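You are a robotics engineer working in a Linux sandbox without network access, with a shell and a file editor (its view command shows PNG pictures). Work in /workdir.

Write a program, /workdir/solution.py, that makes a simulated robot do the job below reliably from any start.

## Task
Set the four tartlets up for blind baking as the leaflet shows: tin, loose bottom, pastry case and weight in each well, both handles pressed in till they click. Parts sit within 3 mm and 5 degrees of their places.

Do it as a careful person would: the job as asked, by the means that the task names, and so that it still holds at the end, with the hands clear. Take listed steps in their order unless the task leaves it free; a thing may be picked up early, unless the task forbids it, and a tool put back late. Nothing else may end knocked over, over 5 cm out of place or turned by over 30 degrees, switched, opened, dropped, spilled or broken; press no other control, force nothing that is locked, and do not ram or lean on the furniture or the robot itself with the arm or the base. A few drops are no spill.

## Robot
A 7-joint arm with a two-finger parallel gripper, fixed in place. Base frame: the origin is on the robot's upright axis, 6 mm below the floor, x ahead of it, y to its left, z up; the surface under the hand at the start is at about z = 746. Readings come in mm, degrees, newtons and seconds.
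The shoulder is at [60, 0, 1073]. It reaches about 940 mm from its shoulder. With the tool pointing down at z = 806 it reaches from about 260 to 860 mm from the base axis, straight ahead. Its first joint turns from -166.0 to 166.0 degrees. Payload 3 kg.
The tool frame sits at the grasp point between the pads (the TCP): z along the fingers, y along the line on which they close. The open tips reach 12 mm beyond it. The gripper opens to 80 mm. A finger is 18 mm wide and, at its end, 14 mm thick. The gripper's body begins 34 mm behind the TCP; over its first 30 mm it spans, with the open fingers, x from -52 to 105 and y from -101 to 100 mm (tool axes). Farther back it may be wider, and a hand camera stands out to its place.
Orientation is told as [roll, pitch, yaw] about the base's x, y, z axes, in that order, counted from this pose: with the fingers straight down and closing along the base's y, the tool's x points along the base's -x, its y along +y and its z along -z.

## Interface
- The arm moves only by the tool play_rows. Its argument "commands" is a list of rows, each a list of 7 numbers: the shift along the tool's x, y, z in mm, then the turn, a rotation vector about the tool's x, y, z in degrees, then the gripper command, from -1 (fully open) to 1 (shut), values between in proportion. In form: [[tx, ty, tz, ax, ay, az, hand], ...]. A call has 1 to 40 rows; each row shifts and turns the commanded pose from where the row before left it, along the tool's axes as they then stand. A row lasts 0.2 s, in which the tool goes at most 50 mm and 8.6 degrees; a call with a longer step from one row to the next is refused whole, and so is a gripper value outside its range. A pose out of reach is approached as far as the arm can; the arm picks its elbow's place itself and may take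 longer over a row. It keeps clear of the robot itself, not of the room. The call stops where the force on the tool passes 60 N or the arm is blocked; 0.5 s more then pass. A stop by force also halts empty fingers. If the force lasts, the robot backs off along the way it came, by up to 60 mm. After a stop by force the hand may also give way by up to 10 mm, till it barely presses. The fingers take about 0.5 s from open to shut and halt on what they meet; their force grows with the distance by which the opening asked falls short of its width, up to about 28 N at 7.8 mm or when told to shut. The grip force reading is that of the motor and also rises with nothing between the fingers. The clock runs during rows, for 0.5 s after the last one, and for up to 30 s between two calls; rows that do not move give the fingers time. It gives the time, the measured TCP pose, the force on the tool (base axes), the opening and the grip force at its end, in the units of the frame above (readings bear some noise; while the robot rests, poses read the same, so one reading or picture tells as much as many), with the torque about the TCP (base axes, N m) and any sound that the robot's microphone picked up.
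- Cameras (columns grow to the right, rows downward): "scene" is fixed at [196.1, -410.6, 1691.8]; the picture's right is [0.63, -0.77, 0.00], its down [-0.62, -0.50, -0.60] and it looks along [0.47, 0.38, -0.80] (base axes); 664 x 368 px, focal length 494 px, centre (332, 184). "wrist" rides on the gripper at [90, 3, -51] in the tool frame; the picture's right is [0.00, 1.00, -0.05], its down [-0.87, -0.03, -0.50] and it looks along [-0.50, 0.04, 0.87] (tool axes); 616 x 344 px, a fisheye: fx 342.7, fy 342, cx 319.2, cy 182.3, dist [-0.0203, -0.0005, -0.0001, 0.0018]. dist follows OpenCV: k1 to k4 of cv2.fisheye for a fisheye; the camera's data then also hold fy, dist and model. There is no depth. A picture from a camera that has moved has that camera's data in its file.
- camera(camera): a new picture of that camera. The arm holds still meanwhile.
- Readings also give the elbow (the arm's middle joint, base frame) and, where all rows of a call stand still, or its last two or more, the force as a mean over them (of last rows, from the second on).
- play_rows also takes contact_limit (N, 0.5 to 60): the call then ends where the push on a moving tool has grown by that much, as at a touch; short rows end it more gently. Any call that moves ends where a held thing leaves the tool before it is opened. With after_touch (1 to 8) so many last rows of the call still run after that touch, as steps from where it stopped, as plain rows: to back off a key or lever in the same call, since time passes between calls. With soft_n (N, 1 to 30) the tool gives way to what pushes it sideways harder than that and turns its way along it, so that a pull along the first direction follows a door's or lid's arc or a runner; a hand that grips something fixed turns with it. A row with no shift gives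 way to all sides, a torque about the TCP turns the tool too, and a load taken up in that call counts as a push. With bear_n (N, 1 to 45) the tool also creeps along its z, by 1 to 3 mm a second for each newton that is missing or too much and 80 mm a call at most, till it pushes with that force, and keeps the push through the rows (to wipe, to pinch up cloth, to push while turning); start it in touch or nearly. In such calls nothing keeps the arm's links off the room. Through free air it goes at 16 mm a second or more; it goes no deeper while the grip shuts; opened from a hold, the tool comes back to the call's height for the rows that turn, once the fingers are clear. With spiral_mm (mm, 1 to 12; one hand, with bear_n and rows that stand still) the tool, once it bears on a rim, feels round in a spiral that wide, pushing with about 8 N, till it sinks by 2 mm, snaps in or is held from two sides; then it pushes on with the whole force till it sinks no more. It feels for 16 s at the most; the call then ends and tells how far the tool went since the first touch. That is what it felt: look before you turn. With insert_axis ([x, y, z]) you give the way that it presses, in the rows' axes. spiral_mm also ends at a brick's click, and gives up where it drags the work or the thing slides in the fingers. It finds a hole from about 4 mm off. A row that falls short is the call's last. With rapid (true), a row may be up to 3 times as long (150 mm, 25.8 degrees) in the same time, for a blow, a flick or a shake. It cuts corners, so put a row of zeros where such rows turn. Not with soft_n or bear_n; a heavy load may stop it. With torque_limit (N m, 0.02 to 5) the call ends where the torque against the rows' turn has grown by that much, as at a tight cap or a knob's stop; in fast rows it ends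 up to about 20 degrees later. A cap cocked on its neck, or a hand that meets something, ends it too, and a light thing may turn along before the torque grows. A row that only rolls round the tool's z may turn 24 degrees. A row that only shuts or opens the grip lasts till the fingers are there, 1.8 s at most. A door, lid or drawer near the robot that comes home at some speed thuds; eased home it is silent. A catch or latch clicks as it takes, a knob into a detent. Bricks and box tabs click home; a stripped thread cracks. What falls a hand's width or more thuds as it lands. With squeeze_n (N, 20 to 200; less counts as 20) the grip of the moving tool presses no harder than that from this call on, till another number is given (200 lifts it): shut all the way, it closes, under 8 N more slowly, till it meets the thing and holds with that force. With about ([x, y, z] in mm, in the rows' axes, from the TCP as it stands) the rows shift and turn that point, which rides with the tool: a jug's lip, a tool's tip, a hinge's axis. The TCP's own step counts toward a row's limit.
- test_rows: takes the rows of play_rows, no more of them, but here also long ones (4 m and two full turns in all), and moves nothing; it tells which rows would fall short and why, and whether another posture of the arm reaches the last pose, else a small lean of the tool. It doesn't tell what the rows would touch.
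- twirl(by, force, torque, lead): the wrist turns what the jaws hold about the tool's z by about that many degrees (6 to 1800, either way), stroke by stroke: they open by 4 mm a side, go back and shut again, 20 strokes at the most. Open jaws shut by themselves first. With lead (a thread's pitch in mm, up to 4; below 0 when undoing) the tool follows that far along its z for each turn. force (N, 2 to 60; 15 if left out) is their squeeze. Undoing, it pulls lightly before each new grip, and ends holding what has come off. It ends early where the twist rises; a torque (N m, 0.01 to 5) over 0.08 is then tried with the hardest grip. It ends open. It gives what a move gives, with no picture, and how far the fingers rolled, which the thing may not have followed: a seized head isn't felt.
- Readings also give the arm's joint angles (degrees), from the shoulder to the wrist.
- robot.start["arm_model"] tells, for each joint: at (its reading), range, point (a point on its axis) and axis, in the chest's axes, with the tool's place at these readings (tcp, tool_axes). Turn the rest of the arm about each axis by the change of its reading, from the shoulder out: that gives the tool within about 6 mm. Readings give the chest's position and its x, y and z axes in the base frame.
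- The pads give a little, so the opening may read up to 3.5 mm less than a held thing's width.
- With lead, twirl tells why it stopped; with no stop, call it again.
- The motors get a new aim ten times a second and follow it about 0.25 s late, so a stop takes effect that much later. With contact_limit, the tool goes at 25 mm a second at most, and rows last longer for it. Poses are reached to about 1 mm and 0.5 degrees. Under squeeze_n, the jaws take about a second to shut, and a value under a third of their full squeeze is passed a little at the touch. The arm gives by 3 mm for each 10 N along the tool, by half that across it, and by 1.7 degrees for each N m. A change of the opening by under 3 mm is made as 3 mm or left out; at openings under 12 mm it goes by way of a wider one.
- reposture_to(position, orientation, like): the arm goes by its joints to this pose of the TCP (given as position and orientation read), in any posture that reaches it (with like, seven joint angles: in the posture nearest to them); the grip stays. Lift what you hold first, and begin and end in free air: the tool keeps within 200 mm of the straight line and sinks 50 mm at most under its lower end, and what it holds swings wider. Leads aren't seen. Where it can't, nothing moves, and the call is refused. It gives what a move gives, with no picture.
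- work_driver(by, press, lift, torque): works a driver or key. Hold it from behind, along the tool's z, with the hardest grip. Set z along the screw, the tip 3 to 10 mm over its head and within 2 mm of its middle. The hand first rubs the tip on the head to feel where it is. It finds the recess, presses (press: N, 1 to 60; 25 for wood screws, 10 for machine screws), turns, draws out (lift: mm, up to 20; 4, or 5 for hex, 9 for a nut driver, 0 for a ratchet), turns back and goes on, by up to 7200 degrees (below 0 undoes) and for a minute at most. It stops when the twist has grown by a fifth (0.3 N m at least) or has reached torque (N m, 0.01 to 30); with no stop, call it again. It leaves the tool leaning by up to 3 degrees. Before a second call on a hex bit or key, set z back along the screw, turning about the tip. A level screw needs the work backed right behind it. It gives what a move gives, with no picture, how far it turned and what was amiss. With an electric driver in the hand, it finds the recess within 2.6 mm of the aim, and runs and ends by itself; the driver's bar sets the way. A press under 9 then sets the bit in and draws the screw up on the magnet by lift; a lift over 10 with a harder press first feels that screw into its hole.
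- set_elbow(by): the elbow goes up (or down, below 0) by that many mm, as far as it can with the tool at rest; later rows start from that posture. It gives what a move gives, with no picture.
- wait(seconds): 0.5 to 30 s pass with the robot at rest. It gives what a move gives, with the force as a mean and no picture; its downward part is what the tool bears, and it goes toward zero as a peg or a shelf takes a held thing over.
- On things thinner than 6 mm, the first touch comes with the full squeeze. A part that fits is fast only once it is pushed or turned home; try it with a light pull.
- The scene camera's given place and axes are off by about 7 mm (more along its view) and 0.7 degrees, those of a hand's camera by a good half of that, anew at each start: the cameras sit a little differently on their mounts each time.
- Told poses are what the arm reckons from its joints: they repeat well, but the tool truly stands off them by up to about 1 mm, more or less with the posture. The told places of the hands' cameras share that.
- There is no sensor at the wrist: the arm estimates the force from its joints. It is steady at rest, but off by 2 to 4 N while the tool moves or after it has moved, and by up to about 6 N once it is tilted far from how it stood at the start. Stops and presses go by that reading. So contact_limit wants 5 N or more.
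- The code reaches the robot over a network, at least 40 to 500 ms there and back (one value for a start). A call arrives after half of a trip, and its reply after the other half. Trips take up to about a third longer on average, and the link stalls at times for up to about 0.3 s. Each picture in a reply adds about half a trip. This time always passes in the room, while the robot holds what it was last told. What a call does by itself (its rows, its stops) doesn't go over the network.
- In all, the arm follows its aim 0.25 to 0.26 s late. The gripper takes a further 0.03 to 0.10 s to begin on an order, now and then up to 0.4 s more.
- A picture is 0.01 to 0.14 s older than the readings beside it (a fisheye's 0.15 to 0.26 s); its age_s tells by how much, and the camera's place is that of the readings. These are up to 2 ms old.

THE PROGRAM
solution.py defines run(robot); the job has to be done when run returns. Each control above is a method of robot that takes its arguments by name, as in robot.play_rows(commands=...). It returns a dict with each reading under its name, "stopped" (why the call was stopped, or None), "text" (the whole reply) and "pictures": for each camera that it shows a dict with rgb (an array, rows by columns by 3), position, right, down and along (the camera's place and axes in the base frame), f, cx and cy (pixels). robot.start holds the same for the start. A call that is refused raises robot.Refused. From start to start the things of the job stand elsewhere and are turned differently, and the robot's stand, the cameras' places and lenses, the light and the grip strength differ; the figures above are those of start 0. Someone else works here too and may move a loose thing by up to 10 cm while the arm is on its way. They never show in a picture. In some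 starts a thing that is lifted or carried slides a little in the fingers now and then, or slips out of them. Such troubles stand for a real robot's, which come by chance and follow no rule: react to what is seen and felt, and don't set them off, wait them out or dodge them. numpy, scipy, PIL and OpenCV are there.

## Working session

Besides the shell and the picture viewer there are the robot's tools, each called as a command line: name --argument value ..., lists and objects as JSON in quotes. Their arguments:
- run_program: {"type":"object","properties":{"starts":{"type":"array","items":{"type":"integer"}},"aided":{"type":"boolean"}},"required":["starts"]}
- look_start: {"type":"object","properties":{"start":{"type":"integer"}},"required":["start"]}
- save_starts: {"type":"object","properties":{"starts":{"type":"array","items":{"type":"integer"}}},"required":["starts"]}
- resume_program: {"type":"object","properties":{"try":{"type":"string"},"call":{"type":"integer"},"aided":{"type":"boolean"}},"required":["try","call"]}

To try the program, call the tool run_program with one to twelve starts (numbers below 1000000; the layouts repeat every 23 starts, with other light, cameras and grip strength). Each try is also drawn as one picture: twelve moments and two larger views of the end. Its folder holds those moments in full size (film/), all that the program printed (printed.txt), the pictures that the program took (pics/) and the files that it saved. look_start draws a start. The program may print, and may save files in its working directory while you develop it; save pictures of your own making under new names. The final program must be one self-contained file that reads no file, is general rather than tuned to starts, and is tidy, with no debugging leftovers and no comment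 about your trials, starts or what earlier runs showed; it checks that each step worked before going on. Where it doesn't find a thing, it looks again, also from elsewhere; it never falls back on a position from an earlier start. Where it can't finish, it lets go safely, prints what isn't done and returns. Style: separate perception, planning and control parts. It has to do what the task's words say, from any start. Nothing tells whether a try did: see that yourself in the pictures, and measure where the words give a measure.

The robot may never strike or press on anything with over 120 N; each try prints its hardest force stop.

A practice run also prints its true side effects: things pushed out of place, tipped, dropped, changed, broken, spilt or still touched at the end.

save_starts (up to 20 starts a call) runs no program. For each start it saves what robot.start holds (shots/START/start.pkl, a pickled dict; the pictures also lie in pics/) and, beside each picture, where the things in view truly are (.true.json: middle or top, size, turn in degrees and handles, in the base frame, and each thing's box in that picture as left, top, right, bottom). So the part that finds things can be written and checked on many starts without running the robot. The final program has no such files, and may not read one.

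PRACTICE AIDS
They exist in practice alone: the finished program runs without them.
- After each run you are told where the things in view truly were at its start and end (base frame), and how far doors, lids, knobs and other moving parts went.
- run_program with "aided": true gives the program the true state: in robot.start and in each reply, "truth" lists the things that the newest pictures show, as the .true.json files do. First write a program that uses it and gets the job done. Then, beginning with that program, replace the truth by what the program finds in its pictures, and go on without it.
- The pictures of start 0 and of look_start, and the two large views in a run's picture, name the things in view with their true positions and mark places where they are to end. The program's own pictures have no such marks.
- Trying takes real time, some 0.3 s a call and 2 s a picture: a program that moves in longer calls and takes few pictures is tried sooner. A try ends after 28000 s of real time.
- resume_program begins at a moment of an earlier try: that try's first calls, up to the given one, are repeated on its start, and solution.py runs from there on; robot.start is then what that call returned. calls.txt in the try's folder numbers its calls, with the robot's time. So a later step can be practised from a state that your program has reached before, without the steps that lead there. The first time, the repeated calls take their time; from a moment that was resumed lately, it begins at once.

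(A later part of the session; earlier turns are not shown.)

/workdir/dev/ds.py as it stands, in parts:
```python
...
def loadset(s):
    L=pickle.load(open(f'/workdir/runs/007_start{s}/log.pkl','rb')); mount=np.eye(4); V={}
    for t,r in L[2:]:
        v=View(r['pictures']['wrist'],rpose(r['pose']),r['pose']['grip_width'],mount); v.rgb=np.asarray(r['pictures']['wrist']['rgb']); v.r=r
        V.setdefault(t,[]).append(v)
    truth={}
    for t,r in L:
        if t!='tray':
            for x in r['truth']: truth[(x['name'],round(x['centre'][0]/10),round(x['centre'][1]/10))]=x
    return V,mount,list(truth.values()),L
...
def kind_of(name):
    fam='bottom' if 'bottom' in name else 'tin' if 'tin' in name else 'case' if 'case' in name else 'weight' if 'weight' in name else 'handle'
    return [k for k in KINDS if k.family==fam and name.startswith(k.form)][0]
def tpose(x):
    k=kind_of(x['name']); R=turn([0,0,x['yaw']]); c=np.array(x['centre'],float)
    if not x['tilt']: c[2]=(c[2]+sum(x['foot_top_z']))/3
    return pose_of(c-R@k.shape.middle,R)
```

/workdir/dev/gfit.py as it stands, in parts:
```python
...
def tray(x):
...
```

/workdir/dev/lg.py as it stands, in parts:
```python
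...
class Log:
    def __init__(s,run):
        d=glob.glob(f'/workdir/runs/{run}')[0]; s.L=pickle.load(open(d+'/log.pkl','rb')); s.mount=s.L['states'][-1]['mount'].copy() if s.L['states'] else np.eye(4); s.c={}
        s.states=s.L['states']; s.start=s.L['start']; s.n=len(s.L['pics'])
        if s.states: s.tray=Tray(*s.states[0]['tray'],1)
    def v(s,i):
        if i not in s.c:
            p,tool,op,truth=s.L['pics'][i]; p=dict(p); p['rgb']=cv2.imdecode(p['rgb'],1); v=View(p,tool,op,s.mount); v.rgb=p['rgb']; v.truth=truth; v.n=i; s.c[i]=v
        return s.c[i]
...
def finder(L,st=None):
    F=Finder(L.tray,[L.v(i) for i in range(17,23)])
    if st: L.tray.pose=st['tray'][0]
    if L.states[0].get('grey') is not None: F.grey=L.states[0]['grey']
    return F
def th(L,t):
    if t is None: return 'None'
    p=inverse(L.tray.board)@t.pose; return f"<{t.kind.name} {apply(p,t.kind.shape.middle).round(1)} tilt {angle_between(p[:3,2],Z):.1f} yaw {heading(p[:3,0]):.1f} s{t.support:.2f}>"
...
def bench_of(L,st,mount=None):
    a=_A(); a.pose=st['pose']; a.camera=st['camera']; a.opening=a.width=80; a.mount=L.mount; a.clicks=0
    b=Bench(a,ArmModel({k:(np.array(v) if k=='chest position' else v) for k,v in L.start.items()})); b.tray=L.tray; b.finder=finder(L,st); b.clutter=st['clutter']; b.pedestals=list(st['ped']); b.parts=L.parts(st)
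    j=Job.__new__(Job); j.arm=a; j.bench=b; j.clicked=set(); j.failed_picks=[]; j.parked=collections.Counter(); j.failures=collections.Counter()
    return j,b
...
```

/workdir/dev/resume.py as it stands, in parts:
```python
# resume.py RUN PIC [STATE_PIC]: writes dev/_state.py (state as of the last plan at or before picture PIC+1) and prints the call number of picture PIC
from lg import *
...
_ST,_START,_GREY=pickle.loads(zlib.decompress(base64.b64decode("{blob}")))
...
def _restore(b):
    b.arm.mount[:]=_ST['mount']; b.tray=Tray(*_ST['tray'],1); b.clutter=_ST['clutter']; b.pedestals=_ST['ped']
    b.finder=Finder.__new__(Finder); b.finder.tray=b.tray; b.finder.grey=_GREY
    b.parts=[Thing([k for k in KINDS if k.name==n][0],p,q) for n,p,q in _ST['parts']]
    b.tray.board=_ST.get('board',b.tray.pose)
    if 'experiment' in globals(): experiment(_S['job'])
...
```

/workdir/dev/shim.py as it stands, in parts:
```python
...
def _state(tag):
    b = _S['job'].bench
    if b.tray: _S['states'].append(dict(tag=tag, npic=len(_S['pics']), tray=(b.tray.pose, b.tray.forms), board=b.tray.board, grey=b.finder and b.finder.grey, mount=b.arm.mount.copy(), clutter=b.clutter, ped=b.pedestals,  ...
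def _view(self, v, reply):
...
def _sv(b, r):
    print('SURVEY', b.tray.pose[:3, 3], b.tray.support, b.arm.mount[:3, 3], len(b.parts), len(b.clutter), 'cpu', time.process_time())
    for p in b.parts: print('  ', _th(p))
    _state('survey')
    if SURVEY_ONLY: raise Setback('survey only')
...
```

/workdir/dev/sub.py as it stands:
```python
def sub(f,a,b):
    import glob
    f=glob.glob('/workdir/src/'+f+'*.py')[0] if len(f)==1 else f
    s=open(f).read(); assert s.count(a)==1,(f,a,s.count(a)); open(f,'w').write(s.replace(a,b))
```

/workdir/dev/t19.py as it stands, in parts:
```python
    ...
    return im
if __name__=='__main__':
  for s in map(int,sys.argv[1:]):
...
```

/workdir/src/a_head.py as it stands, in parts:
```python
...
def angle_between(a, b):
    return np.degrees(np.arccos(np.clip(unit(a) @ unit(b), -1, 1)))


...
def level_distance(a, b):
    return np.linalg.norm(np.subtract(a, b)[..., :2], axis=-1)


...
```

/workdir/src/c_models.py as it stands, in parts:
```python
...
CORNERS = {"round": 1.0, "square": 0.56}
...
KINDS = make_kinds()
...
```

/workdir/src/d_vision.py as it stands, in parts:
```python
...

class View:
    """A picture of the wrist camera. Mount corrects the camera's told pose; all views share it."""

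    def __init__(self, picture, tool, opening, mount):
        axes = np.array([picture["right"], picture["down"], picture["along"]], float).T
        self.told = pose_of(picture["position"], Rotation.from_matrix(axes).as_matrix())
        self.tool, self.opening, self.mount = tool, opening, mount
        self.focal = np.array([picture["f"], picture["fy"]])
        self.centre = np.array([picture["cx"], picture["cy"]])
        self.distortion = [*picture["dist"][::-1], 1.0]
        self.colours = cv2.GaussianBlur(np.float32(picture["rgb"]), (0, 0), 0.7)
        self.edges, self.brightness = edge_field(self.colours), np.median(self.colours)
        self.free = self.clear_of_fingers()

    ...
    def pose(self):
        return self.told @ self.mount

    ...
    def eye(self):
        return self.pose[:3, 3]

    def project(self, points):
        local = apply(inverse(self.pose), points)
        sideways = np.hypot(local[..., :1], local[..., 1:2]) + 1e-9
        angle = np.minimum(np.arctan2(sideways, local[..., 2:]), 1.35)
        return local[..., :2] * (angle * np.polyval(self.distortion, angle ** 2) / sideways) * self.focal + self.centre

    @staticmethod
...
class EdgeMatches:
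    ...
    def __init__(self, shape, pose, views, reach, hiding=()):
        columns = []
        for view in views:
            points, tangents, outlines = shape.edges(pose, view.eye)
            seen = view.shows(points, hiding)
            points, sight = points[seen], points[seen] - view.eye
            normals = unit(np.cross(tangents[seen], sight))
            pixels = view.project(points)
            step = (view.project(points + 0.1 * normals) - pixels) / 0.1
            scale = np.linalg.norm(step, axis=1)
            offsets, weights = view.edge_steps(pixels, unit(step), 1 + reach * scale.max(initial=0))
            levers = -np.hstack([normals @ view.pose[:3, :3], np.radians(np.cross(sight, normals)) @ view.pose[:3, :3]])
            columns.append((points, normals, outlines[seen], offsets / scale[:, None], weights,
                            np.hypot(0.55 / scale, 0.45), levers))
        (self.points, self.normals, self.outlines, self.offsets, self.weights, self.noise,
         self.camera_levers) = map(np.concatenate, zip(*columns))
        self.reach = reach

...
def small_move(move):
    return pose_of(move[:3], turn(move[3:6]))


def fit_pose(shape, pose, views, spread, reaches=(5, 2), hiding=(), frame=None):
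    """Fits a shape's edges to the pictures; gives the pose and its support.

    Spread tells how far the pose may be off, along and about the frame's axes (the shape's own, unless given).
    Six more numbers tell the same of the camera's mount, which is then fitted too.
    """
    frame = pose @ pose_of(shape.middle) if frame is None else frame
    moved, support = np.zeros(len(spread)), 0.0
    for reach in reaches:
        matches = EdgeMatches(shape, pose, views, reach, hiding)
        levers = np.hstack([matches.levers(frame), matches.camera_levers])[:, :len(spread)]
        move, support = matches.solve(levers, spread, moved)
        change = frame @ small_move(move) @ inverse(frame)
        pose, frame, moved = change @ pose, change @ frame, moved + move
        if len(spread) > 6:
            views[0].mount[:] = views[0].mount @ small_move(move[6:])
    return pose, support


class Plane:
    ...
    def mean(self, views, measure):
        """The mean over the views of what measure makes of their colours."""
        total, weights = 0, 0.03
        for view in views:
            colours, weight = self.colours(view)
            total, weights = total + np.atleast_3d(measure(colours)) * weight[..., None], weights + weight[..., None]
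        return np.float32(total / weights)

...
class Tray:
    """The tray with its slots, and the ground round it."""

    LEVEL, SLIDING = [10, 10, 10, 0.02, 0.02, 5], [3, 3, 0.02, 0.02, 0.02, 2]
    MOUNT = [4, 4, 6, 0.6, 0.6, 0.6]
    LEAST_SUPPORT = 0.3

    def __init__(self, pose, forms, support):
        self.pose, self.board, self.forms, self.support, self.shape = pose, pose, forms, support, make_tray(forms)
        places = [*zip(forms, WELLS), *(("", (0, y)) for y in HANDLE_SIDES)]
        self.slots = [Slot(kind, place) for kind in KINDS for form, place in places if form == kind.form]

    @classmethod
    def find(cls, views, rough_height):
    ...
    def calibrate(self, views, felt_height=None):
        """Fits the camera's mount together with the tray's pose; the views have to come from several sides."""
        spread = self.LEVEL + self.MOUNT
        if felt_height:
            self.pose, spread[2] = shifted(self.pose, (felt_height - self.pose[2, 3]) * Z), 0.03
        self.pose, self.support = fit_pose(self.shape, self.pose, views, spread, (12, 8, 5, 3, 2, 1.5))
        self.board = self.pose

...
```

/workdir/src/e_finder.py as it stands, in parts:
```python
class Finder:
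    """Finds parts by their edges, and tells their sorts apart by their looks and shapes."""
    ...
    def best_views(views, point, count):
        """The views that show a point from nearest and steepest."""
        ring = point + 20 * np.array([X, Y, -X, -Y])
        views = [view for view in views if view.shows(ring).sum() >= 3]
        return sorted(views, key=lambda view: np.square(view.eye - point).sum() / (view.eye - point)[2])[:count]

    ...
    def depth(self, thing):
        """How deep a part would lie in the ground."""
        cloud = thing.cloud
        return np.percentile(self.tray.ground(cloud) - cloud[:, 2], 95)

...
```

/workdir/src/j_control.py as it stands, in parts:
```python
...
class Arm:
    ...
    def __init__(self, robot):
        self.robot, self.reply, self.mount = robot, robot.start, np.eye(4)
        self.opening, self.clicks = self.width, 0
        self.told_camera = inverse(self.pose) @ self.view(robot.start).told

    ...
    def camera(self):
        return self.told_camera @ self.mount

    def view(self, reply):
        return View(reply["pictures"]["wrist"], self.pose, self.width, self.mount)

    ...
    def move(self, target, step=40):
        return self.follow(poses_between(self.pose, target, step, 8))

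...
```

```bash
cd /workdir/dev && cat > p2.py <<'E'
from sub import sub
sub('d','''class View:
    """A picture of the wrist camera. Mount corrects the camera's told pose; all views share it."""

    def __init__(self, picture, tool, opening, mount):''','''class Calibration:
    """Corrections to the wrist camera's told data: its pose on the mount, and the lens's zoom and bulge in percent."""

    SPREAD = [4, 4, 6, 0.6, 0.6, 0.6, 1, 1]

    def __init__(self):
        self.mount, self.lens = np.eye(4), np.zeros(2)

    def adjust(self, move):
        self.mount, self.lens = self.mount @ small_move(move), self.lens + move[6:]


class View:
    """A picture of the wrist camera. All views share one calibration."""

    def __init__(self, picture, tool, opening, calibration):''')
sub('d','self.tool, self.opening, self.mount = tool, opening, mount','self.tool, self.opening, self.calibration = tool, opening, calibration')
sub('d','return self.told @ self.mount','return self.told @ self.calibration.mount')
sub('d','''        return local[..., :2] * (angle * np.polyval(self.distortion, angle ** 2) / sideways) * self.focal + self.centre
''','''        zoom, bulge = self.calibration.lens / 100
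        radius = angle * (np.polyval(self.distortion, angle ** 2) + zoom + bulge * angle ** 2)
        return local[..., :2] * (radius / sideways) * self.focal + self.centre
''')
sub('d','''            levers = -np.hstack([normals @ view.pose[:3, :3], np.radians(np.cross(sight, normals)) @ view.pose[:3, :3]])
''','''            outward, axes = pixels - view.centre, view.pose[:3, :3]
            zoom = (outward * step).sum(1) / scale ** 2 / 100
            levers = np.column_stack([-normals @ axes, -np.radians(np.cross(sight, normals)) @ axes,
                                      zoom, zoom * np.square(outward / view.focal).sum(1)])
''')
sub('d','''    Six more numbers tell the same of the camera's mount, which is then fitted too.''','''    Further numbers tell the same of the camera's calibration, which is then fitted too.''')
sub('d','views[0].mount[:] = views[0].mount @ small_move(move[6:])','views[0].calibration.adjust(move[6:])')
sub('d','''    MOUNT = [4, 4, 6, 0.6, 0.6, 0.6]
''','')
sub('d','self.LEVEL + self.MOUNT','self.LEVEL + Calibration.SPREAD')
sub('d',"Fits the camera's mount together","Fits the camera's calibration together")
sub('j','self.robot, self.reply, self.mount = robot, robot.start, np.eye(4)','self.robot, self.reply, self.calibration = robot, robot.start, Calibration()')
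sub('j','self.told_camera @ self.mount','self.told_camera @ self.calibration.mount')
sub('j','self.width, self.mount)','self.width, self.calibration)')
sub('shim.py','mount=b.arm.mount.copy()','mount=b.arm.calibration.mount.copy(), lens=b.arm.calibration.lens')
sub('shim.py','b.arm.mount[:3, 3]','b.arm.calibration.mount[:3, 3], b.arm.calibration.lens * 10')
sub('lg.py',"s.mount=s.L['states'][-1]['mount'].copy() if s.L['states'] else np.eye(4); s.c={}","s.c={}; s.cal=Calibration(); q=s.L['states'][-1]; s.cal.mount=q['mount'].copy(); s.cal.lens=q.get('lens',np.zeros(2))")
sub('lg.py',"op,s.mount)","op,s.cal)")
sub('lg.py',"a.mount=L.mount","a.calibration=L.cal")
sub('ds.py',"mount=np.eye(4); V={}","mount=Calibration(); V={}")
sub('resume.py',"b.arm.mount[:]=_ST['mount']","b.arm.calibration.mount=_ST['mount']; b.arm.calibration.lens=_ST.get('lens',np.zeros(2))")
E
python3 p2.py; cat > t35.py <<'E'
from lg import *
for s,dz in ((131,-2.8),(115,0),(119,.5),(127,-.5),(118,-.4),(123,.6)):
    L=Log(f'013_start{s}'); views=Finder.best_views([L.v(i) for i in range(1,23)],L.tray.pose[:3,3],9); T=L.tray.pose; M=L.cal.mount.copy(); print(s)
    pics=sorted({q['npic'] for q in L.states if q['tag'].startswith('plan') and 'handle' not in q['tag']})[:16]
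    for name,sp,h in (('old',[1e-3,1e-3],None),('touch',[1e-3,1e-3],1),('zoom',[1,1e-3],None),('zoom+t',[1,1e-3],1),('both',[1,1],None),('both+t',[1,1],1)):
        Calibration.SPREAD[6:]=sp; L.cal.mount=M.copy(); L.cal.lens=np.zeros(2); L.tray.pose=T; L.tray.calibrate(views,h and T[2,3]+dz); E=[];S=[]
        for i in pics:
            v=L.v(i); x=min([x for x in v.truth if x['name'].split()[0] in CORNERS],key=lambda x:level_distance(x['centre'],v.tool[:3,3]))
            if x['tilt']: continue
            k=kind_of(x['name']); p0=tpose(x); p,su=fit_pose(k.shape,p0,[v],[6,6,6,.01,.01,5],(4,2,1)); E.append((p[:3,3]-p0[:3,3])@v.tool[:3,:3]); S.append(su)
        print('  %-7s %.3f dz %.1f'%(name,L.tray.support,L.tray.pose[2,3]-T[2,3]-dz),L.cal.lens,L.cal.mount[:3,3].round(1),'err',np.mean(E,0).round(1),np.std(E,0).round(1),'%.3f'%np.mean(S))
E
OMP_NUM_THREADS=1 python3 t35.py
```

```text
131
  old     0.508 dz 2.8 [-0. -0.] [ 2.1  5.3 -7.7] err [-0.9  0.3 -4. ] [0.6 0.8 1.1] 0.763
  touch   0.491 dz 0.0 [-0. -0.] [ 2.5  2.8 -5.4] err [-0.1  0.9 -1.1] [0.6 0.8 1.1] 0.764
  zoom    0.514 dz 2.8 [-0.42  0.  ] [ 1.7  5.2 -6. ] err [-1.4  0.1 -3.1] [0.6 0.8 1.1] 0.764
  zoom+t  0.499 dz -0.0 [-0.5 -0. ] [ 2.1  2.7 -3.4] err [-0.6  0.7 -0.1] [0.6 0.8 1.1] 0.763
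  both    0.514 dz 2.8 [-0.47  0.08] [ 1.7  5.2 -5.9] err [-1.4  0.1 -3.1] [0.6 0.8 1.1] 0.764
  both+t  0.499 dz -0.0 [-0.48 -0.02] [ 2.1  2.7 -3.5] err [-0.6  0.7 -0.1] [0.6 0.8 1.1] 0.763
115
  old     0.564 dz 0.0 [0. 0.] [ 1.9 -1.2  3.3] err [-1.  -0.1  0.2] [0.7 0.7 0.7] 0.701
  touch   0.564 dz 0.0 [0. 0.] [ 1.9 -1.2  3.3] err [-1.  -0.1  0.2] [0.7 0.7 0.7] 0.701
  zoom    0.583 dz -0.3 [0.95 0.  ] [ 1.7 -1.3  0.7] err [-0.2 -0.1 -0.6] [0.7 0.7 0.7] 0.701
  zoom+t  0.582 dz -0.0 [0.92 0.  ] [ 1.7 -1.   0.5] err [-0.3 -0.1 -0.9] [0.7 0.7 0.7] 0.701
  both    0.583 dz -0.4 [0.83 0.53] [ 1.7 -1.4  0.8] err [-0.1 -0.1 -0.6] [0.7 0.7 0.7] 0.701
  both+t  0.582 dz -0.0 [0.83 0.39] [ 1.7 -1.   0.6] err [-0.2 -0.1 -0.9] [0.7 0.7 0.7] 0.701
119
  old     0.597 dz -0.5 [-0. -0.] [ 0.1  3.2 -5. ] err [ 0.1 -0.3 -0.1] [0.6 0.4 0.4] 0.688
  touch   0.597 dz -0.0 [-0. -0.] [ 0.1  3.7 -5.3] err [-0.  -0.3 -0.5] [0.6 0.4 0.4] 0.688
  zoom    0.604 dz -0.6 [-0.61 -0.  ] [ 0.   3.1 -3.1] err [-0.4 -0.4  0.8] [0.6 0.4 0.4] 0.688
  zoom+t  0.602 dz -0.0 [-0.56 -0.  ] [ 0.   3.7 -3.6] err [-0.5 -0.4  0.2] [0.6 0.4 0.4] 0.688
  both    0.604 dz -0.6 [-0.58 -0.19] [ 0.   3.1 -3.1] err [-0.4 -0.4  0.8] [0.6 0.4 0.4] 0.688
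  both+t  0.602 dz -0.0 [-0.53 -0.21] [ 0.   3.7 -3.6] err [-0.5 -0.4  0.2] [0.6 0.4 0.4] 0.689
127
  old     0.562 dz 0.5 [0. 0.] [ 3.4 -3.6 -1.8] err [ 0.5 -0.1  0.9] [0.5 0.5 0.6] 0.684
  touch   0.560 dz 0.0 [0. 0.] [ 3.4 -4.  -1.5] err [ 0.6 -0.1  1.3] [0.5 0.5 0.6] 0.684
  zoom    0.562 dz 0.5 [0.07 0.  ] [ 3.4 -3.6 -2. ] err [ 0.5 -0.1  0.8] [0.5 0.5 0.6] 0.684
  zoom+t  0.560 dz 0.0 [0.04 0.  ] [ 3.4 -4.  -1.6] err [ 0.6 -0.1  1.3] [0.5 0.5 0.6] 0.684
  both    0.562 dz 0.5 [0.   0.49] [ 3.4 -3.6 -2.1] err [ 0.6 -0.1  0.7] [0.5 0.5 0.6] 0.684
  both+t  0.561 dz 0.0 [-0.03  0.46] [ 3.4 -4.1 -1.6] err [ 0.7 -0.1  1.2] [0.5 0.5 0.6] 0.684
118
  old     0.540 dz 0.4 [0. 0.] [ 1.7 -1.9  0. ] err [0.3 1.1 0.2] [0.5 0.6 0.4] 0.679
  touch   0.539 dz 0.0 [0. 0.] [ 1.7 -2.2  0.3] err [0.4 1.1 0.5] [0.5 0.6 0.4] 0.679
  zoom    0.551 dz 0.3 [0.63 0.  ] [ 1.1 -1.9 -1.9] err [ 0.9  0.7 -0.7] [0.5 0.6 0.3] 0.678
  zoom+t  0.550 dz 0.0 [0.63 0.  ] [ 1.1 -2.2 -1.7] err [ 1.   0.7 -0.4] [0.5 0.6 0.3] 0.678
  both    0.555 dz 0.4 [0.18 0.58] [ 1.  -2.  -1.1] err [ 0.8  0.7 -0.4] [0.5 0.6 0.3] 0.678
  both+t  0.554 dz 0.0 [0.19 0.57] [ 1.  -2.3 -0.9] err [ 0.9  0.7 -0.1] [0.5 0.6 0.3] 0.678
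123
  old     0.635 dz -0.6 [-0.  0.] [ 1.9 -4.1  0.6] err [-0.1 -0.2  0.6] [0.6 0.6 0.6] 0.718
  touch   0.633 dz -0.0 [-0.  0.] [ 1.8 -3.6  0.2] err [-0.2 -0.3  0. ] [0.6 0.6 0.6] 0.718
  zoom    0.635 dz -0.6 [-0.09  0.  ] [ 2.  -4.1  0.9] err [-0.2 -0.2  0.7] [0.6 0.6 0.6] 0.718
  zoom+t  0.634 dz -0.0 [-0.13  0.  ] [ 1.9 -3.6  0.6] err [-0.3 -0.2  0.2] [0.6 0.6 0.6] 0.718
  both    0.636 dz -0.6 [-0.21  0.49] [ 1.9 -4.1  1. ] err [-0.1 -0.2  0.7] [0.6 0.6 0.6] 0.718
  both+t  0.634 dz -0.0 [-0.23  0.41] [ 1.9 -3.6  0.7] err [-0.3 -0.3  0.2] [0.6 0.6 0.6] 0.718
```

```bash
cd /workdir/dev && cat > p3.py <<'E'
from sub import sub
sub('d',"its pose on the mount, and the lens's zoom and bulge in percent.","its pose on the mount, and its focal length in percent.")
sub('d',"0.6, 0.6, 0.6, 1, 1]","0.6, 0.6, 0.6, 1]")
sub('d',"self.mount, self.lens = np.eye(4), np.zeros(2)","self.mount, self.zoom = np.eye(4), 0.0")
sub('d',"self.mount, self.lens = self.mount @ small_move(move), self.lens + move[6:]","self.mount, self.zoom = self.mount @ small_move(move), self.zoom + move[6]")
sub('d','''        zoom, bulge = self.calibration.lens / 100
        radius = angle * (np.polyval(self.distortion, angle ** 2) + zoom + bulge * angle ** 2)
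''','''        radius = angle * np.polyval(self.distortion, angle ** 2) * (1 + self.calibration.zoom / 100)
''')
sub('d','''            outward, axes = pixels - view.centre, view.pose[:3, :3]
            zoom = (outward * step).sum(1) / scale ** 2 / 100
            levers = np.column_stack([-normals @ axes, -np.radians(np.cross(sight, normals)) @ axes,
                                      zoom, zoom * np.square(outward / view.focal).sum(1)])
''','''            levers = np.column_stack([-normals @ view.pose[:3, :3], np.radians(np.cross(normals, sight)) @ view.pose[:3, :3],
                                      ((pixels - view.centre) * step).sum(1) / scale ** 2 / 100])
''')
sub('shim.py','lens=b.arm.calibration.lens','zoom=b.arm.calibration.zoom')
sub('shim.py','b.arm.calibration.lens * 10','b.arm.calibration.zoom')
sub('lg.py',"s.cal.lens=q.get('lens',np.zeros(2))","s.cal.zoom=q.get('zoom',0)")
sub('resume.py',"b.arm.calibration.lens=_ST.get('lens',np.zeros(2))","b.arm.calibration.zoom=_ST.get('zoom',0)")
E
python3 p3.py; cat > t36.py <<'E'
from lg import *
def terr(t,truth):
    c=[x for x in truth if x['name'].split()[0] in CORNERS or 'handle' in x['name']]
    x=min(c,key=lambda x:np.linalg.norm(t.middle-x['centre']))
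    return kind_of(x['name']) is t.kind and np.linalg.norm(t.middle-x['centre'])<4 and abs(angle_between(t.pose[:3,2],Z)-x['tilt'])<8
if __name__=='__main__':
  for s,dz in ((131,-2.8),(115,0),(119,.5),(127,-.5),(118,-.4),(123,.6)):
    L=Log(f'013_start{s}'); st=L.states[0]; j,b=bench_of(L,st); views=[L.v(i) for i in range(1,30)]
    b.tray.calibrate(Finder.best_views(views[:22],b.tray.pose[:3,3],9),b.tray.pose[2,3]+dz); truth=[x for v in views for x in v.truth]
    t=time.time(); F=b.finder.find(views,KINDS,b.WHOLE_AREA); print(s,len(F),'%.0fs'%(time.time()-t),[round(float(p.support),2) for p in F][-7:])
    for p in F:
        if not terr(p,truth) or (p.kind.family=='bottom' and abs(b.finder.depth(p)+12)>1): print('   ',th(L,p))
E
OMP_NUM_THREADS=1 python3 t36.py
```

```text
131 18 9s [0.81, 0.79, 0.78, 0.71, 0.69, 0.69, 0.67]
    <handle [ -89.1 -400.6    2.2] tilt 90.0 yaw 155.3 s0.87>
    <square bottom [-18.6 260.6   7.5] tilt 0.1 yaw 65.5 s0.79>
115 18 9s [0.79, 0.79, 0.79, 0.76, 0.74, 0.71, 0.68]
    <handle [-135.8 -139.9    1. ] tilt 90.0 yaw 148.1 s0.96>
    <round bottom [-12.7 353.7   4.7] tilt 0.0 yaw 8.9 s0.84>
    <round bottom [-15.7 263.7   4.7] tilt 0.0 yaw 9.0 s0.74>
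    <handle [-170.4  163.6    0.9] tilt 85.5 yaw 127.6 s0.71>
119 18 10s [0.97, 0.95, 0.92, 0.91, 0.88, 0.81, 0.76]
    <square bottom [-15.4 256.7   5. ] tilt 0.0 yaw -7.8 s1.04>
    <round bottom [-106.6  176.2    5.3] tilt 0.0 yaw 0.9 s1.02>
    <handle [-233.3  202.   -10.3] tilt 90.0 yaw 85.1 s0.95>
    <handle [-156.4 -299.7    0.9] tilt 90.0 yaw -154.2 s0.92>
127 18 10s [0.83, 0.8, 0.76, 0.76, 0.75, 0.74, 0.62]
    <handle [-222.  -299.    -5.6] tilt 100.1 yaw 50.5 s0.97>
    <handle [-180.   332.9    1.4] tilt 90.0 yaw 132.7 s0.85>
118 18 10s [0.83, 0.83, 0.82, 0.73, 0.72, 0.67, 0.65]
    <handle [-213.   377.2   -2.9] tilt 89.8 yaw 144.3 s1.08>
    <handle [-176.9  -71.1    2.3] tilt 90.0 yaw 63.1 s0.92>
123 19 10s [0.98, 0.97, 0.96, 0.94, 0.91, 0.82, 0.58]
    <handle [-139.4 -141.     1.7] tilt 90.0 yaw 105.7 s1.03>
    <handle [-213.4  406.3   10.3] tilt 180.0 yaw 87.4 s0.82>
    <square case [-324.3 -514.3   -2. ] tilt 19.5 yaw 34.5 s0.58>
```

```bash
cd /workdir && wc -l src/*.py && ls dev && cat dev/mk.sh
```

```text
   93 src/a_head.py
  116 src/b_shapes.py
  104 src/c_models.py
  254 src/d_vision.py
  163 src/e_finder.py
   40 src/f_clutter.py
   50 src/g_arm.py
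  112 src/h_room.py
  161 src/i_plan.py
  114 src/j_control.py
  567 src/k_job.py
 1774 total
_state.py
base.py
cam.py
ds.py
e1.py
e2.py
e3.py
e4.py
g1.py
g2.py
g3.py
g4.py
gfit.py
lg.py
mk.sh
mkworlds.py
mock.py
mont.py
p1.py
p2.py
p3.py
quiet.py
resume.py
shim.py
show.py
sub.py
t.py
t1.py
t10.py
t11.py
t12.py
t13.py
t14.py
t15.py
t16.py
t17.py
t18.py
t19.py
t2.py
t20.py
t21.py
t22.py
t3.py
t30.py
t31.py
t32.py
t33.py
t34.py
t35.py
t36.py
t4.py
t5.py
t6.py
t7.py
t8.py
t9.py
things.pkl
tray1.pkl
trays.pkl
why.py
worlds.pkl
x1.py
x2.py
x5.py
#!/bin/bash
# mk.sh final | dev | survey [extra files]
cd /workdir; cat src/*.py > solution.py
[ "$1" = final ] && exit
cat dev/shim.py >> solution.py
[ "$1" = survey ] && echo "SURVEY_ONLY = True" >> solution.py || echo "SURVEY_ONLY = False" >> solution.py
shift; for f in "$@"; do cat $f >> solution.py; done
python3 -c "import ast;ast.parse(open('/workdir/solution.py').read())"
```

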